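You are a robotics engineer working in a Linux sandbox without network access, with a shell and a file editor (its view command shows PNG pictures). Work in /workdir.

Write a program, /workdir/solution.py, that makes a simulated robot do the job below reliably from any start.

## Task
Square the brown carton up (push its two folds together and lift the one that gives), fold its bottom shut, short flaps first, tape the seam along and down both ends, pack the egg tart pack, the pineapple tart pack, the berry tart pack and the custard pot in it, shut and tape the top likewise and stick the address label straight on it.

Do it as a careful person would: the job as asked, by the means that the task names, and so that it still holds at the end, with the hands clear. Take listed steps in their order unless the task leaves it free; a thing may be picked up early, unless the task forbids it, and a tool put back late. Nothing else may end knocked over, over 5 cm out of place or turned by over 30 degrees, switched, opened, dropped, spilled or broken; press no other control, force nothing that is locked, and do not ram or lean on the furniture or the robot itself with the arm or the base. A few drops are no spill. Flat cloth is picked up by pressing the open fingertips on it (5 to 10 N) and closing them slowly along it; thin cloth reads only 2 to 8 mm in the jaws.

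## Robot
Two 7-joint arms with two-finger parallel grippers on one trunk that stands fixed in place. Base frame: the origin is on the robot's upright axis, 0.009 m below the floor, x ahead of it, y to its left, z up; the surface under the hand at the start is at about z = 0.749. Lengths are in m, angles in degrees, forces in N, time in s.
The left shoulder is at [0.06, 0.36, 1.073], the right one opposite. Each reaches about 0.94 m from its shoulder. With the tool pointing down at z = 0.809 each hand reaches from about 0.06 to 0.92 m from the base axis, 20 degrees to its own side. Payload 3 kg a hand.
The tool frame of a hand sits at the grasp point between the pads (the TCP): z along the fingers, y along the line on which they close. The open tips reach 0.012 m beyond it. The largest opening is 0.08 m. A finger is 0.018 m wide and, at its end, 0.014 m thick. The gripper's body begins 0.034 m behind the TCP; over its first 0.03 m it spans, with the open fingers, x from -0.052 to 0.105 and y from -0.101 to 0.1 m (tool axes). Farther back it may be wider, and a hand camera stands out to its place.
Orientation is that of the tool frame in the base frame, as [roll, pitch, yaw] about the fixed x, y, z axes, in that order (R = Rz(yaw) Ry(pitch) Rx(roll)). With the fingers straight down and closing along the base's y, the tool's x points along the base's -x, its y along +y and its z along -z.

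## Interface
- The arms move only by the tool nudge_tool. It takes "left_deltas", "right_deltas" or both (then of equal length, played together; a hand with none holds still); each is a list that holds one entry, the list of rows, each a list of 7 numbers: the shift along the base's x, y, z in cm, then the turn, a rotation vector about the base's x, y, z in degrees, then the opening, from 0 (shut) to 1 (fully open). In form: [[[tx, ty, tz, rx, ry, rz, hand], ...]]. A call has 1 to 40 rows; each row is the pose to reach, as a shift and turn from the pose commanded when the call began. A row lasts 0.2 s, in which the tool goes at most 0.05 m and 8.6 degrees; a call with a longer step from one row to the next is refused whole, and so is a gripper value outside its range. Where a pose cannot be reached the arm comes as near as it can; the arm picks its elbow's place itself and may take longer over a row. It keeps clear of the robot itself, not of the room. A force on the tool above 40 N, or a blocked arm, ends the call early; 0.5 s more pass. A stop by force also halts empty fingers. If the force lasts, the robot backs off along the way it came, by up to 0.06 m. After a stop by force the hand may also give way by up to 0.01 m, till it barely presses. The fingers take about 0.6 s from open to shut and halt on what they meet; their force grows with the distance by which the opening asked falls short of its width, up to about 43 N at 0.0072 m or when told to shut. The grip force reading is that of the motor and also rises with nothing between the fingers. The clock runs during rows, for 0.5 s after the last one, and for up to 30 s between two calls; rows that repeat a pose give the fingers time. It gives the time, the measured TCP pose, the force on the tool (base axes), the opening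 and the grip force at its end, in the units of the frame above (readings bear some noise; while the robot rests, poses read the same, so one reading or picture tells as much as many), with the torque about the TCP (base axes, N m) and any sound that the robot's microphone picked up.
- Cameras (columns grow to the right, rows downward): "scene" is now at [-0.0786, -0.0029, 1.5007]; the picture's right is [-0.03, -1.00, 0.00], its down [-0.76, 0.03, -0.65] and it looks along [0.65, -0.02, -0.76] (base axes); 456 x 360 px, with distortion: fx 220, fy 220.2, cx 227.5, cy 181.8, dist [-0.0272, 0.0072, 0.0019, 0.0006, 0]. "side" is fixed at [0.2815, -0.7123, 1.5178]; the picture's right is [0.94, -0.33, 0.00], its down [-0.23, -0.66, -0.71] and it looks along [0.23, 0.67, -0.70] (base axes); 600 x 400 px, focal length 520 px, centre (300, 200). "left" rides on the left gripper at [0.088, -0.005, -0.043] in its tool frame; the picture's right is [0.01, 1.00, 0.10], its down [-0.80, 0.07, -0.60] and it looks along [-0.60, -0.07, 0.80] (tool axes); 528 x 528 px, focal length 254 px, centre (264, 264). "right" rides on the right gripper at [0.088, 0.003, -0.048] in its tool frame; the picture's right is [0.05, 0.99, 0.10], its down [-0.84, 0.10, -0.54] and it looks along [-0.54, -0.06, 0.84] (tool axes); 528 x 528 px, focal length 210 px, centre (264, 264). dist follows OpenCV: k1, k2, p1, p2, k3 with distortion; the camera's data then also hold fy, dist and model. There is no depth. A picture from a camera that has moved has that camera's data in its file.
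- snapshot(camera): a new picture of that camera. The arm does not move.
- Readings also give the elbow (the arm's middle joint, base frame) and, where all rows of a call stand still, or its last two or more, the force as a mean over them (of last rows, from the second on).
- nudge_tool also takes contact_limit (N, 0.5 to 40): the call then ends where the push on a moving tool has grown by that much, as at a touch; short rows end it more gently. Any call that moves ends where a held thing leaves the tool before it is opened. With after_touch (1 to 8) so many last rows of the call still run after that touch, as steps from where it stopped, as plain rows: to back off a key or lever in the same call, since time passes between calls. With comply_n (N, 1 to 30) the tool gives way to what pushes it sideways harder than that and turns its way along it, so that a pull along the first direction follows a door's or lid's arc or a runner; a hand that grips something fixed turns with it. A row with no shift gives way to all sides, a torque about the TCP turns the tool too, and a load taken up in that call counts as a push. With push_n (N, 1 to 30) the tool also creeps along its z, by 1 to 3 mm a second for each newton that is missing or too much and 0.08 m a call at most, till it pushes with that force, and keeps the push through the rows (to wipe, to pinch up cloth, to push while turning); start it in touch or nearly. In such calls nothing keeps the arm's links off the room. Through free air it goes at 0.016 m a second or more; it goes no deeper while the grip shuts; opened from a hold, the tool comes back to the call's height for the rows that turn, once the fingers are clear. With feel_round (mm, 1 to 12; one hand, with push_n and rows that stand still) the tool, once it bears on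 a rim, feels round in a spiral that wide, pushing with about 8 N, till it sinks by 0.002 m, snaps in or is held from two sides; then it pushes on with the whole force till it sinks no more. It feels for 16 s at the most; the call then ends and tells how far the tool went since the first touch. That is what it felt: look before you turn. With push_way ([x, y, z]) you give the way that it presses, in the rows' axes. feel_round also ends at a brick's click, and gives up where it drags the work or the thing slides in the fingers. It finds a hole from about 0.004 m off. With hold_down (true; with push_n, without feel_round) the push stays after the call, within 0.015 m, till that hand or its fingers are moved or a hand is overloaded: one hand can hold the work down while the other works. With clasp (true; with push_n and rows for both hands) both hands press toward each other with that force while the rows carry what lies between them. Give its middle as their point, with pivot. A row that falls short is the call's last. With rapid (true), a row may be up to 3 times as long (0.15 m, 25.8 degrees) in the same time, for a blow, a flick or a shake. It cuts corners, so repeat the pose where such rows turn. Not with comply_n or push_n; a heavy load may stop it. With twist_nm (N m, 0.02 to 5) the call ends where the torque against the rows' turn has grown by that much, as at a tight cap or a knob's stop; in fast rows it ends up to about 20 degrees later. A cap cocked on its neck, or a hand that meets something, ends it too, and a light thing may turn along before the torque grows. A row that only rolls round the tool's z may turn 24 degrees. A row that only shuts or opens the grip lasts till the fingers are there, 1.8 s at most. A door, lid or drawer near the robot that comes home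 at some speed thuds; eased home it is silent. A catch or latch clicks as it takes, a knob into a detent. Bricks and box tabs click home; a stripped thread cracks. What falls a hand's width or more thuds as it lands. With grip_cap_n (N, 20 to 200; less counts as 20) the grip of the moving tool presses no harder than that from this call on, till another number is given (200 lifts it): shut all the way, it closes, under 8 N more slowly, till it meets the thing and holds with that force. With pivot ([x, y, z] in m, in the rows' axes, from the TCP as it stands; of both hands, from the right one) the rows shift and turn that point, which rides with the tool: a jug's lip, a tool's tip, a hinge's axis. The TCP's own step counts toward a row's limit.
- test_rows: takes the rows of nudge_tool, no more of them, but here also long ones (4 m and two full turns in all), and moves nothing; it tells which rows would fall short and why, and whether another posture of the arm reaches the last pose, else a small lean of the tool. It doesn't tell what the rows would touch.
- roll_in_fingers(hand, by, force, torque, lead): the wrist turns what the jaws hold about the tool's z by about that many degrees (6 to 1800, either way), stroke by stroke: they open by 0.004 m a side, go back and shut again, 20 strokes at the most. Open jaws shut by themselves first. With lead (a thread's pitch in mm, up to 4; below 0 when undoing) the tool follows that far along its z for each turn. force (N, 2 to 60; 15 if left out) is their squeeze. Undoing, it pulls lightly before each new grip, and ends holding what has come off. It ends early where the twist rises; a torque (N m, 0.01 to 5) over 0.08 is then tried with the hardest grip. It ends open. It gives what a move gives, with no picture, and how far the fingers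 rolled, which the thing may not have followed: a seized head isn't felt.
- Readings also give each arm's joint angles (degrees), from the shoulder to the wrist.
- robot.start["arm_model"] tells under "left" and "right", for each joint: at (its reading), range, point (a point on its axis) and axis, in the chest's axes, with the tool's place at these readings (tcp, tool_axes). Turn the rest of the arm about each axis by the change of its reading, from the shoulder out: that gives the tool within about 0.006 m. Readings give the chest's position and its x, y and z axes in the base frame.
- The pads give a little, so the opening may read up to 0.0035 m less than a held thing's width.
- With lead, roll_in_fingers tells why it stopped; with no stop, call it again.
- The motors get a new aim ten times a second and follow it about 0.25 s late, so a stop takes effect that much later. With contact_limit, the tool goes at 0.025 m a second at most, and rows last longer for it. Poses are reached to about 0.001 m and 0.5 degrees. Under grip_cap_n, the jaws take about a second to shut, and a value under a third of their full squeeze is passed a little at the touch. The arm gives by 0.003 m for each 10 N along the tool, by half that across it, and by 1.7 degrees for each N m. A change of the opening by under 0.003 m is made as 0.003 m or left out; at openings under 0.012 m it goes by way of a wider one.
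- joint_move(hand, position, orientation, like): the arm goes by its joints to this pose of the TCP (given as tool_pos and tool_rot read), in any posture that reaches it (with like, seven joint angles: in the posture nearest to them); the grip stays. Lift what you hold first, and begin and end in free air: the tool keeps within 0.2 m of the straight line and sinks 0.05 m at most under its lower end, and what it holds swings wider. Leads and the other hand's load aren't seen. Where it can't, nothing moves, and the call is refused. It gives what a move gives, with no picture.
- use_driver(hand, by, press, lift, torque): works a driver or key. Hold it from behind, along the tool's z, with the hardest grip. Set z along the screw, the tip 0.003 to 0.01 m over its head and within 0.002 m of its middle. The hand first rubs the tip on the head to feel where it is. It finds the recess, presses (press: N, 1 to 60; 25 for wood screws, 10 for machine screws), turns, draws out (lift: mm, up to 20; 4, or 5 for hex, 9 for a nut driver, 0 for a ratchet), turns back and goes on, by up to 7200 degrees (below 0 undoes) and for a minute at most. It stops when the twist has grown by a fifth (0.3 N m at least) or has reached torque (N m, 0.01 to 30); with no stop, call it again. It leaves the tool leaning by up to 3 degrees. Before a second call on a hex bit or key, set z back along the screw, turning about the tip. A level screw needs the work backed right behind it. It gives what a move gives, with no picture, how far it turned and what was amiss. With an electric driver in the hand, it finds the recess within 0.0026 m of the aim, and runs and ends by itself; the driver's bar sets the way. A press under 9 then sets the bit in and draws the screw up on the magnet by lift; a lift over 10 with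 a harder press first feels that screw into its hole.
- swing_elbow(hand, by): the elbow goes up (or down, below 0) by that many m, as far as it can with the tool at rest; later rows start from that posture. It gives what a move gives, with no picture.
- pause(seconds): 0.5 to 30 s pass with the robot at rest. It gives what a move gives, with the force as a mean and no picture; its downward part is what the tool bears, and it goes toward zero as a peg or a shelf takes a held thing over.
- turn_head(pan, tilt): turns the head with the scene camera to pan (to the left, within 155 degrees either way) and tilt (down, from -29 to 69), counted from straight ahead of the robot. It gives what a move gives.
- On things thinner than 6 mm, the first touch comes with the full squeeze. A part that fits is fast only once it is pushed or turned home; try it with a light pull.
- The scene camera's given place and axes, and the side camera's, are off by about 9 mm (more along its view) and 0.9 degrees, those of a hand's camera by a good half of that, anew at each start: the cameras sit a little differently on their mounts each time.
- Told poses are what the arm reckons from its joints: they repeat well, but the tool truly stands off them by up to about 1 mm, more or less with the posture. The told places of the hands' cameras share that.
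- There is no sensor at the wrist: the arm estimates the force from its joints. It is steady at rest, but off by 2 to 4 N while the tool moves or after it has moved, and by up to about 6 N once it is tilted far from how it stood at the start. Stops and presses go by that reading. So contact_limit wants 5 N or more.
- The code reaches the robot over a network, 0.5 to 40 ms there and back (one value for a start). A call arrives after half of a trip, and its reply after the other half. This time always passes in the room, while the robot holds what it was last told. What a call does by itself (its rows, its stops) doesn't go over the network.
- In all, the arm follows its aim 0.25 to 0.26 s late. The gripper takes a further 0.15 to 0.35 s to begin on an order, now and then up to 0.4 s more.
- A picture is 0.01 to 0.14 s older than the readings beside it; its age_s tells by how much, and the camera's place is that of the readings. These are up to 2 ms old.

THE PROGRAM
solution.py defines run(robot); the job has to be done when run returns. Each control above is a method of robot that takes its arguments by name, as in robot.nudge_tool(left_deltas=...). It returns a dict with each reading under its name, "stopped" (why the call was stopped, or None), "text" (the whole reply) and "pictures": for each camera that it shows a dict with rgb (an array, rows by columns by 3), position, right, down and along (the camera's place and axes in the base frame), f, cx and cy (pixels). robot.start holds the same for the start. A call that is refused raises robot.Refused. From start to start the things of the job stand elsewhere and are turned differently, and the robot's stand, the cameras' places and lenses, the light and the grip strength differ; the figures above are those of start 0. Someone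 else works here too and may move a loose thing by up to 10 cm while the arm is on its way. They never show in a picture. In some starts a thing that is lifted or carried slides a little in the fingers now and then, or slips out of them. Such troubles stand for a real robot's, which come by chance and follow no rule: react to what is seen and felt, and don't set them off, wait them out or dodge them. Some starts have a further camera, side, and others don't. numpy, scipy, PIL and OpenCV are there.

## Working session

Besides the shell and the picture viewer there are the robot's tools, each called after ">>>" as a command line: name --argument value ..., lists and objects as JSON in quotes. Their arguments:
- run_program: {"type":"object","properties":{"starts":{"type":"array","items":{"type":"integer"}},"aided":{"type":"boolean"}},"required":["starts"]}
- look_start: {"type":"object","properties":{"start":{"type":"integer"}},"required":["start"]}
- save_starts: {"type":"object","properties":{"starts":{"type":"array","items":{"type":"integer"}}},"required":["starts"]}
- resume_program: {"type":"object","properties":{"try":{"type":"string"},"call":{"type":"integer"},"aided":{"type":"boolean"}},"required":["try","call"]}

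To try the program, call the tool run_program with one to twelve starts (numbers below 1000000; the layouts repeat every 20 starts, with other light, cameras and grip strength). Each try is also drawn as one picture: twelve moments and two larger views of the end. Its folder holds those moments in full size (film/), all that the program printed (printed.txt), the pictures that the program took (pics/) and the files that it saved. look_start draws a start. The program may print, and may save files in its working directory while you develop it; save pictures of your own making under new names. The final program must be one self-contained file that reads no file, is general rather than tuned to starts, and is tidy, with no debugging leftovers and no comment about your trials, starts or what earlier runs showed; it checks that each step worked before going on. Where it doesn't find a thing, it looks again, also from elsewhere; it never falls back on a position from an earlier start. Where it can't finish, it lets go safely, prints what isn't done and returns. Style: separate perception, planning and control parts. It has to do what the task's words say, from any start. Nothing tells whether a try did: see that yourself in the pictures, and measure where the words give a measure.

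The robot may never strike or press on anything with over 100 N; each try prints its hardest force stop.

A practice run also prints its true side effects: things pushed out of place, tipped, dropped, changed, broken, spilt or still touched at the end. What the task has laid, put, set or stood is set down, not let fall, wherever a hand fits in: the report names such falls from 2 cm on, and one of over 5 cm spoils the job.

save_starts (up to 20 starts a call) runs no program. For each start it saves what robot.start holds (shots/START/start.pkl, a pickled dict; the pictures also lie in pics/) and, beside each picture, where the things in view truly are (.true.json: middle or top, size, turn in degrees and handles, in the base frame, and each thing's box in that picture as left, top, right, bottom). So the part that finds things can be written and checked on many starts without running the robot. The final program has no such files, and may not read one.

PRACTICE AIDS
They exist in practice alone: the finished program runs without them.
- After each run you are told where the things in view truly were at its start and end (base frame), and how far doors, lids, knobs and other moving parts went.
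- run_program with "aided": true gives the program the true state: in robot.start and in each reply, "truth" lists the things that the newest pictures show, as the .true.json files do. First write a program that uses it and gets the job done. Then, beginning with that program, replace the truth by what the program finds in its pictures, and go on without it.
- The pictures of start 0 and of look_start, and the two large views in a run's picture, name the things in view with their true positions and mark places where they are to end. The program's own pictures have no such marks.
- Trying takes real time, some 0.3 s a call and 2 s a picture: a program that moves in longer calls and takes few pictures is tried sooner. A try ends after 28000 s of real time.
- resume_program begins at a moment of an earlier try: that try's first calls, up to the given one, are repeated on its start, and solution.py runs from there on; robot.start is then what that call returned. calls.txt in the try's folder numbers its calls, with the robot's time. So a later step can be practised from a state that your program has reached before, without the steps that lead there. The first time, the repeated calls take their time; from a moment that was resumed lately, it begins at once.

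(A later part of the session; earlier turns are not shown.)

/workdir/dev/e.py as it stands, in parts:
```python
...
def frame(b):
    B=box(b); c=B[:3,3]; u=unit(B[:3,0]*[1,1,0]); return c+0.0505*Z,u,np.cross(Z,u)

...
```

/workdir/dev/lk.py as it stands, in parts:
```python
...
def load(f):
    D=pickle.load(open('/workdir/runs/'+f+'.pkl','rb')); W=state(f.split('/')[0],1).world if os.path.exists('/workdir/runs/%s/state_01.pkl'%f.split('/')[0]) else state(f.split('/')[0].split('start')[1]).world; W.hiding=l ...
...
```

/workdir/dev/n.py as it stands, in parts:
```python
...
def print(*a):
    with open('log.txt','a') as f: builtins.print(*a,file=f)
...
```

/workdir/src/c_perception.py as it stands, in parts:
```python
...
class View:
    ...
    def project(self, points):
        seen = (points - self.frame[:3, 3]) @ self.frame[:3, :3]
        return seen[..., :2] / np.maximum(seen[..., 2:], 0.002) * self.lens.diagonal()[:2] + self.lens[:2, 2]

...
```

View /workdir/v/a.png

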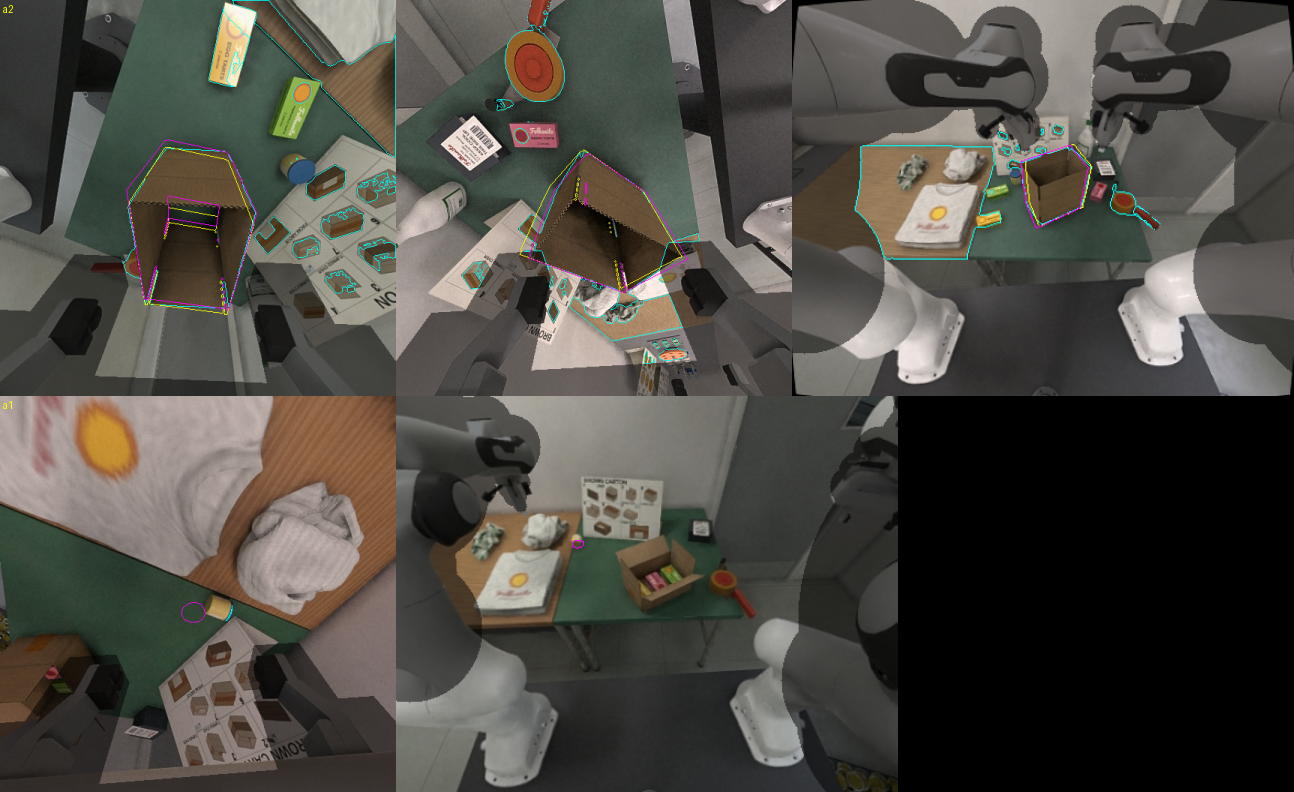

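```bash
cd /workdir/dev && ./lg 080_start42 1 6 130 | grep -A200 "47 N" | grep "skew\|lw" | awk 'NR<5||NR%6==0'; grep -h "\[bend\], 0.05)\|wait(5)" ../runs/0{79,80}*/log.txt | sed 's/move(\[bend\], 0.05)//; s/ w[0-9.]*//g; s/, /,/g; s/L\[[^]]*\]//' | tr -d '\n'; grep -h "skew" ../runs/0{79,80}*/log.txt | awk '{printf "%s ",$NF}'; ./lg 080_start42 15 16 140 | head -40 | grep -v "still\|feel_way\|touch"
```

```text
 .105 bend R[4,-2,3] w50.0 lw134 !{'stopped': 'row 11 (right hand): the force on the tool passed its limit at 47 N (the readings a
 .109 world.carton = eyes.locate(world.c L[-1,0,0] w80.0 R[4,2,0] w80.0 lw82 
 .117 world.carton = eyes.locate(world.c L[-1,0,2] w80.0 lw82 
 see#137 carton lrs 0.92 moved 11 err 0.3,-0.1,-0.1 skew=7.98 
 .148 expect(not touch(*[down],limit=10 R[2,2,2] w72.9 lw82 
 .157 leave]) R[2,3,0] w72.7 lw82 
 .192 feel_way([near]) L[-1,1,1] w40.0 R[2,3,0] w39.6 lw83 
 .265 leave L[-1,-1,1] w0.0 R[2,4,0] w0.0 kbf52 fbf52 lw88 
 .348 seam R[4,0,3] w21.9g42 lw88 !'rip,rip,rip,rip'}
  .108  R[2,0,11] lw135   .109ait(5)  R[2,0,11] lw135   .106  R[-2,-1,10] lw135   .107ait(5)  R[-2,-1,11] lw135   .126  R[-2,-7,16] lw135   .127ait(5)  R[-1,-6,16] lw135   .104  R[-2,-4,11] lw135   .105ait(5)  R[-2,-3,11] lw135   .107  R[3,-8,27] lw135   .108ait(5)  R[2,-8,27] lw135   .108  R[3,-9,17] lw135   .109ait(5)  R[3,-8,17] lw135   .90  R[-1,-12,29] lw135   .91ait(5)  R[0,-10,28] lw135   .105  R[4,-2,3] lw134 !{'stopped': 'row 11 (right hand): the force on the tool passed its limit at 47 N (the readings are from after the stop)'}  .104  R[-1,-2,14] lw135   .105ait(5)  R[0,-1,13] lw135   .166  R[-2,-8,20] lw135   .167ait(5)  R[-2,-7,20] lw135   .103  R[0,-3,9] lw135   .104ait(5)  R[0,-3,10] lw135 skew=0.44 skew=0.707 skew=0.156 skew=0.782 skew=-0.281 skew=-0.199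 skew=-0.477 skew=7.98 skew=0.486 skew=-0.46 skew=0.344 == 15 fold the long flaps at the top @743 t1111 (1457s)
 see#762 carton lrs 0.60 moved 1 err 2.0,-1.9,-2.6 
 see#762 carton lrs 0.61 0.61 0.17 0.14 moved 0 err 2.0,-1.9,-2.6 
 .767 near] + [first L[0,-1,4] w0.0 R[2,3,0] w80.0 ktf-50 ftf38 lw88 rtf83 
 .768 grip({right: 0}) R[2,3,0] w0.0 ktf-50 ftf38 lw88 rtf83 
 .769 half R[-4,3,5] w0.0 ktf36 ftf40 ltf87 rtf86 
 .770 bend L[2,-4,8] w0.0 R[3,8,9] w0.0 
 .771 wait(6) L[2,-3,7] w0.0 R[3,8,10] w0.0 
 .772 leave L[-2,0,0] w0.0 R[3,3,1] w0.0 ktf52 ftf52 ltf88 rtf88 
 see#780 carton lrs 0.68 moved 19 err 7.8,0.2,-0.0 top+y=49.8 top-y=49 
 see#780 carton lrs 0.68 0.69 0.71 0.68 moved 1 err 8.2,0.2,-0.1 top+y=49.8 top-y=34.2 
!! Trouble: a long flap has sprung back.
 see#786 carton lrs 0.69 moved 0 err 8.2,0.0,-0.0 
 see#786 carton lrs 0.69 0.70 0.69 0.69 moved 0 err 8.2,0.0,-0.0 
 .801 near] + [first L[-3,0,0] w0.0 R[3,2,0] w80.0 ktf52 ftf51 ltf88 rtf88 
 .802 grip({right: 0}) R[2,3,0] w0.0 ktf52 ftf51 ltf88 rtf88 
 .803 half R[0,4,1] w0.0 ktf52 ftf51 ltf88 rtf88 
 .804 bend L[-2,2,7] w0.0 R[-3,4,9] w0.0 
 .805 wait(6) L[-2,2,7] w0.0 R[-2,4,9] w0.0 
 .806 leave L[-1,-1,0] w0.0 R[1,4,0] w0.0 ktf53 ftf53 ltf88 rtf88 
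 see#814 carton lrs 0.69 moved 0 err 8.1,0.7,-0.1 top+y=50.3 top-y=50.3 
 see#814 carton lrs 0.70 0.69 0.68 0.69 moved 0 err 8.2,0.7,-0.1 top+y=50.7 top-y=50.3 
== 16 tape the top @814 t1253 (1618s)
 .828 grip({hand: 0},grip_cap_n=200) R[-2,0,4] w22.0g42 ktf53 ftf53 rtf88 
 .829 leave R[3,4,-2] w22.0g42 ktf53 ftf53 rtf88 
 reach cost 0.57
 .843 hold L[-2,2,13] w67.0 R[1,3,-4] w22.0g42 
 .844 near R[2,1,-3] w22.0g42 
 .845 first end R[3,1,-3] w22.0g42 !'rip,rip'}
 .846 tack R[3,0,5] w22.0g42 !'rip'}
 .847 make way L[-1,1,1] w67.7 
 .848 seam R[4,1,4] w21.9g42 !'rip,rip,rip,rip'}
```

```bash
cd /workdir/dev && sed -n '/^def guess/,/^def fit(/p' ../src/c_perception.py; grep -n "^PALM_BALLS" -B1 -A14 ../src/d_planning.py; python3 - <<'E'
from lk import *
ims=[]
for f in ('0526','0530','0534'):
    D,W,V=load('080_start54/look_'+f); v=V[0]; c=v.project(np.array([.867,.321,.774])).astype(int); print(v.hsv[c[1],c[0]],v.hsv[c[1]+8,c[0]-3],v.hsv[c[1]-8,c[0]],norm(v.frame[:3,3]-[.867,.321,.774])/v.lens[0,0])
    ims.append(cv2.resize(v.rgb[c[1]-30:c[1]+30,c[0]-30:c[0]+30],None,fx=4,fy=4,interpolation=cv2.INTER_CUBIC))
cv2.imwrite('../v/a.png',np.hstack(ims)[...,::-1])
E
```

```text
def guess(thing, views, places):
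    """Up to three copies of a thing, placed and turned so that its colour shows all over it and not beside it."""
    def some(points, count):
        return points[np.random.default_rng(0).permutation(len(points))[:count]]

    def share(points, yaw=0):
        return colour_share(views, thing.colour, places[:, None] + at(turn(Z, yaw), points)).mean(1)

    blocks = thing.but(pose()).coloured_blocks()
    within = some(np.vstack([block.points(block.half.max() / 2, 0.004) for block in blocks]), 60)
    corners = np.vstack([block.corners() for block in blocks])
    low, high = corners.min(0), corners.max(0)
    around = Block(pose(), low - (0.02, 0.02, 0), (*high[:2] + 0.02, low[2])).points(0.02)
    around = some(around[Block(pose(), low, high).distance(around) > 0.015], 30)
    middle = within[np.argsort(norm(within[:, :2], axis=1))[:8]]
    places = places[np.argsort(0.6 * share(around[:8]) - share(middle))[:1000]]
    yaws = yaw_of(thing.frame) + wrap(np.arange(0, thing.period, 15), thing.period)
    scores = np.array([share(within, yaw) - 0.6 * share(around, yaw) for yaw in yaws])
    for _ in range(3):
        if scores.max() > 0.2:
            i, j = np.unravel_index(scores.argmax(), scores.shape)
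            yield thing.but(flat(*places[j], yaws[i]))
            scores[np.ix_(abs(wrap(yaws - yaws[i], thing.period)) < 40, norm(places - places[j], axis=1) < 0.04)] = 0


def outline(view, blocks, others):
    """Points along the outline that blocks show, as mixes of their corners, and the outward normals there."""
    corners = [block.corners() for block in blocks]
    pixels, one = view.project(np.vstack(corners)), np.eye(sum(map(len, corners)))
    ahead = (np.vstack(corners) - view.frame[:3, 3]) @ view.frame[:3, 2] > 0.02
    mixes, normals = [one[:0]], [pixels[:0]]
    for numbers in np.split(np.arange(len(one)), np.cumsum([len(part) for part in corners])[:-1]):
        ring = numbers[cv2.convexHull(np.float32(pixels[numbers]), returnPoints=False)[:, 0]]
        for i, j in zip(ring, np.roll(ring, -1)):
            way = pixels[j] - pixels[i]
            count = min(round(norm(way) / 4), 40)
            if count and ahead[i] and ahead[j]:
                part = (np.arange(count)[:, None] + 0.5) / count
                mixes.append(one[i] * (1 - part) + one[j] * part)
                normals.append(np.tile(unit((way[1], -way[0])), (count, 1)))
    mixes, normals = np.vstack(mixes), np.vstack(normals)
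    points = mixes @ np.vstack(corners)
    spots = view.project(points)
    shape = cv2.morphologyEx(np.uint8(view.silhouette(blocks)), cv2.MORPH_CLOSE, np.ones((5, 5))) > 0
    free = pick(~(shape | view.covered), spots + 3 * normals) & pick(~view.covered, spots - 3 * normals)
    for block in others:
        free &= ~block.hides(view.frame[:3, 3], points)
    return mixes[free], normals[free]


def find_edges(view, colour, spots, normals, reach):
    """How many pixels along each normal the colour ends; NaN where it doesn't within reach."""
    steps = np.arange(-reach - 3, reach + 4)
    lines = np.float32(spots[:, None] + steps[:, None] * normals[:, None])
    ending = ndimage.correlate1d(np.float32(pick(view.mask(colour), lines)), (1, 1, 1, 0, -1, -1, -1), axis=1)
    contrast = norm(np.gradient(cv2.remap(view.smooth, lines, None, cv2.INTER_LINEAR, borderMode=cv2.BORDER_REPLICATE), axis=1), axis=2)
    score = ((ending >= 2) * contrast * (1 - 0.5 * abs(steps) / reach))[:, 3:-3]
    best = score.argmax(1) + 3
    before, peak, after = (contrast[np.arange(len(spots)), best + k] for k in (-1, 0, 1))
    fraction = ((after - before) / np.maximum(4 * peak - 2 * before - 2 * after, 1e-6)).clip(-1, 1)
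    return np.where(score.max(1) > 0, steps[best] + fraction, np.nan)


def fit(thing, views, freedoms, others=(), reaches=(0.025, 0.015, 0.008, 0.004, 0.004)):
17-FINGER_THICK = 0.014   # along the tool's y
18:PALM_BALLS = np.array([(0, y, z, 0.023) for y in (-0.08, -0.055, -0.028, 0, 0.028, 0.055, 0.08) for z in (-0.058, -0.088)]
19-                      + [(0.088, 0, -0.061, 0.021), (0.088, 0, -0.09, 0.018), (0.07, 0, -0.125, 0.03),
20-                         (-0.036, 0, -0.06, 0.017), (-0.036, 0, -0.09, 0.017), (0, 0.065, -0.125, 0.028)])
21-ARM_RADII = np.array([0.065, 0.062, 0.062, 0.062, 0.06, 0.06, 0.055, 0.036, 0.036, 0.058, 0.055, 0.05, 0.05, 0.05, 0.048])
22-ARM_LINKS = 12         # so many of the arm's balls lie behind the wrist
23-ROBOT_BLOCKS = [Block(pose(), (-0.3, -0.5, 0), (0.2, 0.5, 0.75)), Block(pose(), (-0.22, -0.1, 0), (-0.02, 0.1, 1.6))]
24-
25-
26-def hand_balls(opening, load=NO_BALLS):
27-    """The hand and what it carries, as balls in the tool frame."""
28-    side = (opening + FINGER_THICK) / 2
29-    fingers = [(0, s * (side + out), z, radius) for s in (-1, 1)
30-               for out, z, radius in ((0, 0.004, 0.008), (0, -0.008, 0.009), (0.004, -0.025, 0.012))]
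31-    return np.vstack([fingers, PALM_BALLS, load])
32-
[46.0018  0.471   2.4135] [44.6272  0.4674  2.4809] [43.4049  0.5245  1.951 ] 0.001875447068358271
[46.1843  0.4433  2.975 ] [44.264   0.1675  2.8177] [49.239   0.583   1.2521] 0.0022726106202005866
[44.9938  0.4528  2.8269] [39.9665  0.1156  2.6509] [49.0289  0.5666  1.3164] 0.002419342522698673
```

View /workdir/v/a.png

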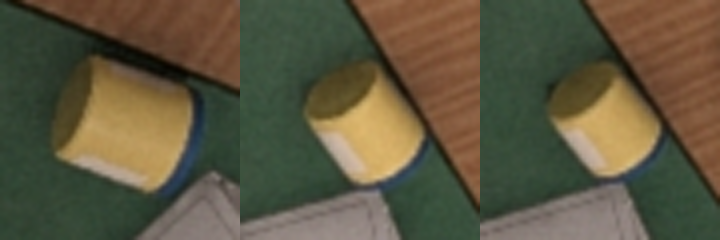

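```bash
cd /workdir && wc src/*.py && cat src/g_job.py
```

```text
   157    665   5440 src/a_geometry.py
   217   1075   9025 src/b_models.py
   355   2316  19862 src/c_perception.py
   255   1776  13612 src/d_planning.py
   305   2219  16215 src/e_strokes.py
   185   1270  10933 src/e_ways.py
   253   1269  12645 src/f_control.py
   479   2094  23200 src/g_job.py
  2206  12684 110932 total
# ======================================================================================
# The job
# ======================================================================================

ATTEMPTS = 4
SQUEEZE = 0.0038    # the goods are soft: the fingers shut on them only by this much


def expect(condition, complaint):
    if not condition:
        raise Trouble(complaint)


class Worker:
    """What all steps share: making room, going to a thing, taking it and setting it down."""

    def __init__(self, robot):
        self.world = World()
        self.arms = Arms(robot, self.world)
        self.eyes = Eyes(self.arms, self.world)
        self.work_space = Claim()
        self.other_cartons = []    # how else the carton may turn out to lie if the move under way fails
        self.doubted = None        # the thing that last seemed moved, where it was thought to be
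        self.bad_places = []       # where setting the held thing down has failed; the first gets a second chance

    def make_room(self, claim, but_for=None):
        """Set the loose things that lie in a claim aside."""
        for thing in [thing for thing, _ in self.world.held.values()] + self.world.loose():
            if thing not in (but_for, self.world.label) and (self.hand_with(thing) or claim.covers(thing)):
                self.take(thing, neighbours_stay=but_for in self.world.goods)
                self.set_down(thing, free_places(self.world, thing, claim, self.work_space))

    def approach(self, thing, stroke, openings):
        """Go to the start of a stroke on a thing, and see from there that it has not been moved meanwhile."""
        hands = sorted({hand for stage in whole(stroke) for hand in stage})
        self.arms.grip(openings)
        self.arms.reach(whole(stroke))
        if not self.eyes.still_there(thing, hands + ["scene"] * (thing is self.world.carton), least_fit=0.9 * GOOD_FIT):
            planned = thing.but()
            self.eyes.locate(thing)
            expect(thing.offset_from(planned) < 0.006, "the %s is no longer where it was" % thing.name)
            self.arms.grip(openings)
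            self.arms.reach(whole(stroke))

    def keep_eye_on(self, thing, cameras):
        """Stop if a thing seems moved from close by, unless a better look has since shown it in that very place."""
        if not (self.doubted and thing.offset_from(self.doubted) < 0.006 or self.eyes.still_there(thing, cameras, within=0.022)):
            self.doubted = thing.but()
            raise Trouble("the %s has been moved" % thing.name)

    def begin(self, stroke, left, right, cartons=()):
        """Make room for a stroke on the carton and go to its start, with the hands opened so far."""
        self.make_room(Claim(swept(stroke, hands_with(max(left, right)), cartons), cartons[-1:]))
        self.approach(self.world.carton, stroke, {"left": left, "right": right})

    def hand_with(self, thing):
        return next((hand for hand, held in self.world.held.items() if held[0] is thing), None)

    def take(self, thing, neighbours_stay=False):
        arms, world = self.arms, self.world
        if self.hand_with(thing):
            return
        choice = choose_grip(world, thing, arms.joints(), world.obstacles(thing))
        crowded = not choice and not neighbours_stay
        if crowded:
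            choice = choose_grip(world, thing, arms.joints(), world.fixed + world.carton.blocks())
        expect(choice, "no hand can get at the " + thing.name)
        hand, grip, opening = choice
        stroke = setting_down(hand, thing.frame @ grip)
        if crowded:
            self.make_room(Claim(swept(stroke, hands_with(opening))), thing)
        self.approach(thing, stroke, {hand: opening})
        arms.feel_way(stroke["near"])
        self.keep_eye_on(thing, [hand])
        expect(not arms.touch(*stroke["down"], limit=10), "the hand met something on its way to the " + thing.name)
        self.keep_eye_on(thing, [hand])
        if thing is self.world.gun:
            arms.grip({hand: 0}, grip_cap_n=200)
        else:
            arms.grip({hand: thing["width"] - SQUEEZE}, grip_cap_n=20)
        if not arms.holds(hand) or arms.width(hand) > thing["width"] + 0.004:
            arms.grip({hand: opening})
            raise Trouble("the fingers missed the " + thing.name)
        self.world.held[hand] = thing, grip
        arms.move(stroke["leave"], 0.1)
        expect(arms.holds(hand), "the %s has slipped out" % thing.name)

    def release(self, thing, opening):
        hand = self.hand_with(thing)
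        expect(hand, "the %s has slipped out" % thing.name)
        del self.world.held[hand]
        self.arms.grip({hand: opening})

    def set_down(self, thing, *choices):
        """Set a held thing down in one of these lists of frames: in the first frame that the hand gets to well."""
        arms, world, hand = self.arms, self.world, self.hand_with(thing)
        for limit, frame in ((limit, frame) for frames in choices for limit, most in ((0.5, 60), (0.9, None))
                             for frame in frames[:most]):
            stroke = setting_down(hand, up(-0.002) @ frame @ world.held[hand][1])
            if (all(apart(frame, bad)[0] > 0.02 for bad in self.bad_places[1:])
                    and room_in(swept(stroke, hands_with(opening_for(thing))), world.obstacles()[1:]) > 0.002
                    and arms.plan(whole(stroke), alone=True)[1] < limit):
                break
        else:
            raise Trouble("there is no place for the " + thing.name)
        self.bad_places.append(frame)
        arms.reach(whole(stroke))
        arms.feel_way(stroke["near"])
        arms.touch(*stroke["down"])
        self.release(thing, opening_for(thing))
        thing.frame, self.bad_places = frame, []
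        arms.move(stroke["leave"])
        if not recognise(world, thing, self.eyes.views([hand])):
            self.eyes.locate(thing)

    def recover(self):
        """After a trouble: hands off the work, and see where things are now."""
        arms, world = self.arms, self.world
        arms.wait(1)
        for hand, (thing, _) in list(world.held.items()):
            if thing is not world.label and not arms.holds(hand):
                world.lose(hand)
        for hand in HANDS:
            if path_clearance([arms.pose(hand)], arms.balls()[hand], world.obstacles()) < 0.03:
                arms.withdraw(hand)
        if world.feeder:
            world.carton = self.eyes.locate(world.carton, *self.other_cartons)
            self.other_cartons = []
            self.eyes.check_loose_things()


class Job(Worker):
    """The steps of the job. Each can be taken up again after a trouble."""

    def __init__(self, robot):
        super().__init__(robot)
        self.work_place = self.lying_place = self.tipping_place = None
        self.gun_at_home = self.gun_place = self.label_hold = self.label_way = None
        self.strip_laid = self.label_laid = False

    def steps(self):
        shut = [("fold the short flaps at the %s", self.fold_shorts), ("fold the long flaps at the %s", self.fold_longs),
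                ("tape the %s", self.tape)]
        return [("find the things", self.survey), ("square the carton up", self.square),
                ("bring the carton between the arms", lambda: self.centre(self.lying_place)),
                ("turn the carton bottom up", lambda: self.roll(-180)),
                *((name % "bottom", step) for name, step in shut),
                ("lay the carton on its side", lambda: self.roll(-270)), ("stand the carton up", self.stand_up),
                ("spread the top flaps", self.splay),
                *(("pack item %d of 4" % (number + 1), functools.partial(self.pack, number)) for number in range(4)),
                *((name % "top", step) for name, step in shut),
                ("turn the carton for the label", self.turn_for_label), ("stick the label on", self.label)]

    def survey(self):
        self.eyes.survey()
        self.gun_at_home = self.world.gun.but()
        self.work_place, self.lying_place, self.tipping_place, self.work_space = choose_work_places(self.world)

    def squeeze(self):
        """The force with which the hands press the carton between them."""
        return (self.arms.force("right") - self.arms.force("left")) @ unit(
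            (self.arms.pose("right") - self.arms.pose("left"))[:3, 3]) / 2

    def see_carton(self, expected, *measures):
        """Find the carton, which ought to be like this now, and measure it."""
        self.world.carton = expected
        self.eyes.locate(expected, freedoms=PLACE + measures)
        self.other_cartons = []
        return np.array([expected[measure] for measure in measures])

    def square(self):
        if isinstance(self.world.carton, Blank):
            self.open_blank()
        skew, = self.see_carton(self.world.carton, "skew")
        expect(abs(skew) < 10, "the carton has not stayed square")

    def open_blank(self):
        arms, blank = self.arms, self.world.carton
        stroke = squaring(blank)
        _, lifter = stroke["near"][0]
        tube = Carton().but(flat(*at(blank.frame, 0.063, 0, 0), wrap(yaw_of(blank.frame) + 90, 180) - 90))
        self.begin(stroke, 0.05, 0.05, [tube])
        arms.feel_way(stroke["near"][:-1])
        self.keep_eye_on(blank, CAMERAS)
        arms.move(stroke["near"][-1:], 0.04, settle=2)
        self.other_cartons = [blank, tube]
        slack, unloaded = self.squeeze(), arms.force(lifter)[2]
        arms.move(stroke["lift"], 0.025, settle=2)
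        if self.squeeze() - slack > 18:
            arms.move((stroke["near"] + stroke["lift"])[::-1], 0.05)
            raise Trouble("the fold does not give")
        arms.move(stroke["raise"], 0.05, settle=2)
        for press in (0.006, 0.007, 0.008):
            if arms.force(lifter)[2] - unloaded < 15:
                stroke = squaring(blank, press)
                arms.move(stroke["raise"][-1:], settle=2)
        arms.move(stroke["make way"][:1], 0.05)
        arms.move(stroke["make way"][1:], 0.2)
        arms.move(stroke["bend"], 0.05)
        arms.wait(5)
        arms.move(stroke["leave"], 0.06)
        self.world.carton = tube

    def carry(self, frame, tip):
        """Clasp the carton between both hands and bring it into a frame, rolled to `tip`."""
        arms, carton = self.arms, self.world.carton
        goal, opening = carton.but(frame, tip=tip), 0.06 if tip == carton["tip"] else 0.04
        stroke = clasping(carton, goal)
        self.begin(stroke, opening, opening, carry_path(carton, goal, 0))
        arms.feel_way(stroke["near"])
        slack, wanted = self.squeeze(), 4 if carton.stands_open() else 16 if self.world.packed else 11
        for squeeze in np.arange(0.002, 0.013, 0.0015):
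            stroke = clasping(carton, goal, squeeze)
            arms.move(stroke["squeeze"], 0.03, settle=2)
            if self.squeeze() - slack > wanted:
                break
        else:
            raise Trouble("the hands do not feel the carton")
        self.other_cartons = [carton, goal]
        arms.move(stroke["carry"], 0.1, turning=25)
        arms.touch(*stroke["lower"], limit=10)
        self.world.carton = goal
        arms.move(stroke["leave"], 0.08)
        self.see_carton(goal)

    def centre(self, frame):
        carton = self.world.carton
        if carton.stands_open():
            frame = frame @ shift(0, at(inv(frame), carton.frame[:3, 3])[1], 0)
        distance, angle = apart(carton.frame, frame)
        if distance > 0.02 or angle > 5:
            self.carry(frame, carton["tip"])

    def roll(self, tip):
        """Give the carton a quarter turn about its seams."""
        if self.world.carton["tip"] != tip:
            self.centre(self.work_place if tip % 180 else self.lying_place)
            self.carry(self.lying_place if tip % 180 else self.work_place, tip)

    def stand_up(self):
        if self.world.carton["tip"] == -360:
            return
        self.centre(self.tipping_place)
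        arms, carton = self.arms, self.world.carton
        goal = carton.but(self.work_place, tip=-360)
        stroke = tipping(carton, goal)
        self.begin(stroke, WIDEST, 0.03, tipping_path(carton, goal))
        arms.move(stroke["near"], 0.06)
        arms.grip({"right": 0}, grip_cap_n=20)
        self.other_cartons = [carton, goal]
        try:
            arms.move(stroke["tip"], 0.08, turning=25)
        finally:
            arms.grip({"right": 0.02})
        arms.move(stroke["leave"])
        self.see_carton(goal)

    def splay(self):
        self.centre(self.work_place)
        arms, splayed = self.arms, self.world.carton.bent("top", y=-50)
        stroke = splaying(splayed)
        self.begin(stroke, 0.06, 0.06)
        arms.move(stroke["near"] + stroke["bend"], 0.06)
        arms.wait(6)
        arms.move(stroke["leave"], 0.08)
        expect(max(self.see_carton(splayed, "top+y", "top-y")) < -30, "the top flaps have sprung back")

    def pack(self, number):
        """The first two goods go to the ends of the carton, the others one on the other between them."""
        world, order = self.world, list(self.world.goods)
        if Carton.BOARD + order[2]["height"] + order[3]["height"] > 0.1:
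            order.insert(1, order.pop())
        thing, end = order[number], (-1, 1, 0, 0)[number]
        floor = Carton.BOARD + (order[2]["height"] if number == 3 else 0)
        if thing not in world.packed:
            self.put_in(thing, end, floor)
        self.see_carton(world.carton)

    def put_in(self, thing, end, floor):
        arms, world = self.arms, self.world
        self.centre(self.work_place)
        self.take(thing)
        if not fit_for_packing(world.held[self.hand_with(thing)][1]):
            self.set_down(thing, free_places(world, thing, self.work_space, Claim(thing.balls())))
            self.take(thing)
        hand = self.hand_with(thing)
        side = min((1, -1), key=lambda option: arms.plan(whole(packing(world.carton, hand, *world.held[hand], end, floor, option)))[1])
        self.approach(world.carton, packing(world.carton, hand, *world.held[hand], end, floor, side), {})
        expect(arms.holds(hand), "the %s has slipped out" % thing.name)
        self.eyes.measure_hold(hand)
        expect(fit_for_packing(world.held[hand][1]), "the %s sits askew in the fingers" % thing.name)
        stroke = packing(world.carton, hand, *world.held[hand], end, floor, side)
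        arms.move(stroke["near"], 0.1)
        arms.touch(*stroke["down"])
        self.release(thing, thing["width"] + 0.01)
        world.packed.append(thing)
        arms.move(stroke["clear"], 0.08)
        if end:
            arms.grip({hand: 0})
            arms.move(stroke["behind"], 0.08)
            arms.move(stroke["push"], 0.03, turning=15)
            for opening in (0.025, 0.048, 0.068, 0.05):
                arms.grip({hand: opening})
        arms.move(stroke["leave"])
        thing.frame = world.carton.frame @ flat(end * (0.056 + thing["width"] / 2), 0, floor + abs(end) * Carton.BOARD, 90)
        if not self.eyes.still_there(thing, [hand], least_fit=0.75 * GOOD_FIT, within=0.025):
            self.eyes.locate(thing)
            if any(abs(at(inv(world.carton.frame), thing.frame[:3, 3])[:2]) > Carton.HALF):
                world.packed.remove(thing)
                raise Trouble("the %s is not in the carton" % thing.name)

    def fold_shorts(self):
        """Bend the short flaps in as far as the carton's content allows, so that they spring back less."""
        self.centre(self.work_place)
        arms, world, carton = self.arms, self.world, self.world.carton
        angles = {-1: 150, 1: 150}
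        for end, thing in zip(angles, world.packed):
            angles[end] = np.interp(thing["height"], (0.035, 0.056, 0.065), (124, 112, 105))
        stroke = min((folding_shorts(carton, angles, sides) for sides in itertools.product((-1, 1), repeat=2)),
                     key=lambda option: arms.plan(whole(option))[1])
        self.begin(stroke, WIDEST, WIDEST)
        arms.move(stroke["near"], 0.1)
        arms.move(stroke["bend"], 0.045)
        arms.wait(7)
        arms.move(stroke["leave"], 0.07)
        self.see_carton(carton.bent(carton.upper_end(), x=0.58 * min(angles.values())))
        unbent = [world.carton.but(**{carton.upper_end() + side: 0}) for side in ("+x", "-x")]
        expect(fits_best(world, world.carton, unbent, self.eyes.views(CAMERAS)), "a short flap still stands")

    def fold_longs(self):
        self.centre(self.work_place)
        arms, carton, catch = self.arms, self.world.carton, bool(self.world.packed)
        end = carton.upper_end()
        stroke = folding_longs(carton, min(carton[end + "+y"], carton[end + "-y"]) - 12, catch)
        self.begin(stroke, 0, WIDEST * catch)
        if catch:
            arms.move(stroke["near"] + stroke["first"], 0.06)
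            arms.grip({"right": 0})
        arms.move(stroke["half"], 0.06)
        arms.move(stroke["bend"], 0.04)
        arms.wait(6)
        arms.move(stroke["leave"], 0.08)
        expect(min(self.see_carton(carton.bent(end, x=85, y=52), end + "+y", end + "-y")) > 35, "a long flap has sprung back")

    def tape(self):
        if not self.strip_laid:
            self.lay_strip()
        gun = self.world.gun
        if self.hand_with(gun):
            own_place = [] if self.work_space.covers(gun.but(self.gun_place)) else [self.gun_place]
            self.set_down(gun, own_place, free_places(self.world, gun, Claim(), self.work_space), [self.gun_place])
        seam, ends = self.eyes.measure_tape()
        self.strip_laid = False
        expect(seam > 0.2 and min(ends) > 0.02, "the tape does not cover the seam and both ends")
        self.other_cartons = []

    def lay_strip(self):
        self.centre(self.work_place)
        arms, world, carton = self.arms, self.world, self.world.carton
        stroke = taping(carton)
        if not self.hand_with(world.gun):
            self.make_room(Claim(swept(stroke, hands_with(0.068, Gun().but(inv(GUN_GRIP)).balls()))), world.gun)
            self.gun_place = world.gun.frame
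            self.take(world.gun)
        self.approach(carton, stroke, {"left": 0.068})
        arms.move(stroke["hold"], 0.05)
        arms.move(stroke["near"], 0.1)
        arms.move(stroke["first end"], 0.03)
        arms.move(stroke["tack"], 0.03)
        world.carton = carton.bent(carton.upper_end(), x=90, y=90)
        self.other_cartons = [carton]
        arms.move(stroke["make way"], 0.2)
        arms.move(stroke["seam"], 0.05)
        arms.opening["left"] = 0.02
        arms.move(stroke["come back"], 0.2)
        arms.move(stroke["hold again"], 0.04)
        arms.move(stroke["last end"], 0.03)
        for stage in stroke["cut"]:
            arms.move([stage], 0.05)
            if arms.heard("snap"):
                break
        self.strip_laid = True
        arms.move(stroke["leave"], 0.1)

    def turn_for_label(self):
        goal = choose_label_place(self.world, self.gun_at_home)
        if goal.offset_from(self.world.carton) > 0.01:
            self.carry(goal.frame, goal["tip"])

    def peel_label(self):
        arms, world = self.arms, self.world
        choice = choose_label_hold(world, world.carton)
        expect(choice, "the hand cannot get at the label")
        self.label_hold, stroke = choice[0], peeling(world.label, *choice)
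        self.label_way = whole(stroke)
        later = sticking(label_spot(world.carton, self.label_hold[0]), self.label_hold, 10)
        self.make_room(Claim(np.vstack([swept(part, hands_with(0.04)) for part in (stroke, later)])))
        self.approach(world.label, stroke, {"right": 0.04})
        arms.move(stroke["near"], 0.1)
        arms.move(stroke["pinch"], 0.04)
        arms.grip({"right": 0})
        world.held["right"] = world.label, inv(world.label.frame) @ arms.pose("right")
        arms.move(stroke["peel"], 0.03)

    def lay_label(self):
        arms, world = self.arms, self.world
        if not self.hand_with(world.label):
            self.eyes.locate(world.label)
            self.peel_label()
        spot = label_spot(world.carton, self.label_hold[0])
        stroke = sticking(spot, self.label_hold, 10)
        self.approach(world.carton, stroke, {"left": 0.03})
        arms.move(stroke["lay"], 0.04)
        arms.move(stroke["near"], 0.1)
        expect(self.hand_with(world.label), "the label has slipped out")
        arms.touch(*stroke["pin"], limit=25)
        world.held.pop("right", None)
        world.label.frame, self.label_laid = spot, True
        arms.grip({"right": 0.012})
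        arms.move(stroke["let go"], 0.02)
        arms.move(stroke["leave"], 0.1)

    def label(self):
        if not self.label_laid:
            self.lay_label()
        arms, world = self.arms, self.world
        spot = label_spot(world.carton, self.label_hold[0])
        stroke = pressing(spot, self.label_hold)
        self.approach(world.carton, stroke, {"left": 0.03})
        for over, near, down, off in stroke.values():
            arms.move([over, near], 0.1)
            arms.touch(down, limit=10)
            arms.move([off], 0.1)
        self.eyes.locate(world.label)
        expect(apart(world.label.frame, spot)[0] < 0.025 and abs(wrap(yaw_of(world.label.frame) - yaw_of(spot), 180)) < 8,
               "the label does not sit straight on the carton")

    def clear_up(self):
        """Put back what the hands still hold, and the gun, and take the hands out of the way."""
        arms, world, gun, home = self.arms, self.world, self.world.gun, self.gun_at_home
        for hand, (thing, _) in list(world.held.items()):
            if thing is world.label:
                arms.reach(self.label_way[::-1])
                arms.move(self.label_way[:1:-1], 0.05)
                self.release(thing, 0.04)
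                arms.move(self.label_way[1::-1], 0.05)
            elif thing is not gun:
                self.set_down(thing, free_places(world, thing, Claim(), Claim()))
        if home and (self.hand_with(gun) or gun.offset_from(home) > 0.02):
            self.take(gun)
            near_home = sorted(free_places(world, gun, Claim(), Claim()), key=lambda frame: gun.but(frame).offset_from(home))
            self.set_down(gun, [home.frame], near_home)
            expect(gun.offset_from(home) < 0.04, "the gun is not back in its place")

    def attempt(self, step):
        for number in range(ATTEMPTS):
            try:
                if number:
                    self.recover()
                return step()
            except Trouble as trouble:
                print("Trouble: %s." % trouble)
        raise Trouble("%d attempts have failed" % ATTEMPTS)


def run(robot):
    job = Job(robot)
    to_do = job.steps()
    try:
        while to_do:
            job.attempt(to_do[0][1])
            del to_do[0]
    except Trouble as trouble:
        print("Giving up: %s. Not done: %s." % (trouble, "; ".join(name for name, _ in to_do)))
    for name, step in (("clear up", job.clear_up), ("take the hands away", job.arms.park)):
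        try:
            job.attempt(step)
        except Trouble as trouble:
            print("Giving up: %s. Not done: %s." % (trouble, name))
```

```bash
cd /workdir && cat src/b_models.py
```

```text
# ======================================================================================
# The things
# ======================================================================================

class Thing:
    """A thing with a frame under its middle, and measures from which its blocks follow."""
    SHIFTS, TURNS = {"x": X, "y": Y, "z": Z}, {"roll": X, "pitch": Y, "yaw": Z}
    period = 180    # the least turn after which it looks the same

    def __init__(self, name, colour, **measures):
        self.name, self.colour, self.measures, self.frame = name, colour, measures, pose()

    def __getitem__(self, measure):
        return self.measures[measure]

    def blocks(self):
        half = self["length"] / 2, self["width"] / 2
        return [Block(self.frame, (-half[0], -half[1], 0), (*half, self["height"]))]

    def coloured_blocks(self):
        return self.blocks()

    def balls(self):
        return np.vstack([block.balls() for block in self.blocks()])

    def but(self, frame=None, **measures):
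        """A copy with another frame or other measures."""
        twin = copy.copy(self)
        twin.frame, twin.measures = self.frame if frame is None else frame, {**self.measures, **measures}
        return twin

    def varied(self, name, steps):
        """A copy with one freedom or measure changed by so many mm or degrees."""
        if name in self.SHIFTS:
            return self.but(self.frame @ shift(self.SHIFTS[name] * steps / 1000))
        if name in self.TURNS:
            return self.but(self.frame @ turn(self.TURNS[name], steps))
        return self.but(**{name: self[name] + steps / (1000 if name in ("length", "width", "height") else 1)})

    def offset_from(self, twin):
        """How far any part of the thing lies from where a copy's frame would put it."""
        corners = np.vstack([block.corners() for block in self.blocks()])
        return norm(at(twin.frame @ inv(self.frame), corners) - corners, axis=1).max()

    def become(self, twin):
        self.frame, self.measures = twin.frame, twin.measures


class Pack(Thing):
    def __init__(self, name, colour):
        super().__init__(name, colour, length=0.111, width=0.056, height=0.034)


class Pot(Thing):
    period = 15

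    def __init__(self):
        super().__init__("custard pot", "blue", width=0.056)

    def __getitem__(self, measure):
        return self.measures["width"]    # it is as tall as it is wide

    def blocks(self, bottom=0.0):
        radius = self["width"] / 2
        return [Block(self.frame, (-radius, -radius, bottom), (radius, radius, self["height"]), drum=True)]

    def coloured_blocks(self):
        return self.blocks(self["height"] - 0.006)

    def offset_from(self, twin):
        return apart(self.frame, twin.frame)[0]


class Gun(Thing):
    """The tape gun on its side, x toward the roller that presses the tape on."""
    period = 360
    MIDDLE, ROLLER = 0.029, np.array([0.141, -0.05, 0.029])

    def __init__(self):
        super().__init__("tape gun", "red to orange", width=0.022)

    def blocks(self):
        return [Block(self.frame, (-0.151, -0.0285, 0.016), (-0.025, -0.0075, 0.041)),
                Block(self.frame, (-0.0172, -0.044, 0.006), (0.0908, 0.064, 0.055), drum=True),
                Block(self.frame, (0.022, -0.005, 0), (0.052, 0.025, 0.058), drum=True),
                Block(self.frame, (0.08, -0.0625, 0), (0.154, -0.02, 0.055))]

    def coloured_blocks(self):
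        return self.blocks()[:2]


class Label(Thing):
    """x points from its free end toward the feeder."""
    FEEDER_HEIGHT = 0.075

    def __init__(self):
        super().__init__("address label", "white", length=0.115, width=0.077, height=0.0002)

    def feeder(self):
        return Block(self.frame, (-0.034, -0.06, -self.FEEDER_HEIGHT), (0.086, 0.06, 0))


class Blank(Thing):
    """The carton while it lies flat, x toward the fold that gives: the one far from the slots in its upper layer."""
    FOLD = 0.2
    SLOTS = np.array([[(x, y, 0.01) for y in (-0.11, -0.09, -0.07, 0.07, 0.09, 0.11)] for x in np.arange(-0.046, -0.032, 0.001)])

    def __init__(self):
        super().__init__("flat carton", "brown")

    def blocks(self, bottom=0.0):
        return [Block(self.frame, (-0.196, -0.131, bottom), (0.199, 0.131, 0.0115)),
                Block(self.frame, (-self.FOLD, -0.05, bottom), (self.FOLD, 0.05, 0.0115))]

    def coloured_blocks(self):
        return self.blocks(0.006)


class Carton(Thing):
    """The opened carton, x along its seams.

    `tip` is its turn about x: 0 upright, -90 with its top toward +y, -180 bottom up. `skew` is how far it is
    out of square. The flaps are named by their end and side; 0 is in line with the wall, 90 is shut.
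    """
    HALF = np.array([0.1237, 0.0837])
    BOARD, WALL, FLAP = 0.004, 0.101, 0.08
    SIDES = {"+x": 0, "+y": 90, "-x": 180, "-y": 270}

    def __init__(self):
        flaps = {end + side: 0 for end in ("bottom", "top") for side in self.SIDES}
        super().__init__("carton", "brown", tip=-90, skew=0, **flaps)

    def _boards(self, middle):
        boards = []
        for side, angle in self.SIDES.items():
            short = side[1] == "x"
            way = turn(Z, angle)[:3, 0] * (self.HALF[int(not short)] - self.BOARD / 2)
            skew = turn(Z, self["skew"])
            wall = middle @ (shift(way) @ skew if short else shift(at(skew, way))) @ turn(Z, angle)
            corner = np.array([self.BOARD / 2, self.HALF[int(short)] - self.BOARD, self.WALL / 2])
            boards.append(Block(wall, -corner, corner))
            for end, over in (("top", 0), ("bottom", 180)):
                hinge = wall @ turn(X, over) @ shift(0, 0, corner[2] - short * self.BOARD) @ turn(Y, -self[end + side])
                half = corner[0], corner[1] - short * 0.003
                boards.append(Block(hinge, (-half[0], -half[1], 0), (*half, self.FLAP)))
        return boards

    def middle(self):
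        """The frame in the middle between its walls, z toward its top."""
        tipped = turn(X, self["tip"])
        return self.frame @ shift(0, 0, -min(board.corners()[:, 2].min() for board in self._boards(tipped))) @ tipped

    def blocks(self):
        return self._boards(self.middle())

    def bent(self, end, **angles):
        """A copy with the short (x) or long (y) flaps at an end bent to an angle."""
        return self.but(**{end + sign + axis: angle for axis, angle in angles.items() for sign in "+-"})

    def stands_open(self):
        return self["tip"] == -360 and self["top+y"] < 80

    def upper_end(self):
        return "bottom" if self["tip"] == -180 else "top"

    def deck(self):
        """The level frame in the middle of its upper face, flaps shut."""
        rise = (self.WALL + self.BOARD) / 2 if self["tip"] % 180 == 0 else self.HALF[1]
        return pose(self.middle()[:3, 3] + rise * Z, self.frame[:3, :3])

    def seam_end(self, end):
        """The level frame at an end (-1 or 1) of the upper seam, x outward."""
        return self.deck() @ turn(Z, 90 - 90 * end) @ shift(self.HALF[0], 0, 0)


class World:
    """What is known of the table and the things on it."""

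    def __init__(self):
        self.goods = [Pack("egg tart pack", "yellow"), Pack("pineapple tart pack", "lime"),
                      Pack("berry tart pack", "pink"), Pot()]
        self.carton, self.gun, self.label = Blank(), Gun(), Label()
        self.table, self.feeder, self.height = None, None, 0.745
        # Until the table has been seen, the arms keep well above it.
        self.fixed = [Block(pose(), (0.2, -1, 0), (1.3, 1, 0.84)), Block(pose(), (0.78, -1, 0), (1.3, 1, 1.02))]
        self.packed, self.held = [], {}    # held: {hand: (thing, the tool's pose in the thing's frame)}

    def loose(self):
        """The things on the table that a hand can set elsewhere."""
        away = self.packed + [thing for thing, _ in self.held.values()]
        return [thing for thing in [self.gun] + self.goods if thing not in away]

    def blocks(self, but_for=None):
        things = self.loose() + [self.carton] if self.table else []
        return [block for thing in things if thing is not but_for for block in thing.blocks()]

    def obstacles(self, but_for=None):
        return self.fixed + self.blocks(but_for)

    def hiding(self, thing):
        """The blocks that may stand between a camera and a thing."""
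        return [block for other in self.goods + [self.gun, self.carton] if other.colour != thing.colour
                for block in other.blocks()]

    def lose(self, hand):
        """What a hand held has left it, and should lie about under it."""
        thing, _ = self.held.pop(hand)
        thing.frame = flat(*thing.frame[:2, 3], self.height, yaw_of(thing.frame))

    def load(self, hand, but_for=None):
        """What a hand holds, as balls in its tool frame."""
        thing, grip = self.held.get(hand, (but_for, None))
        if thing is but_for:
            return NO_BALLS
        return thing.but(inv(grip)).balls()
```

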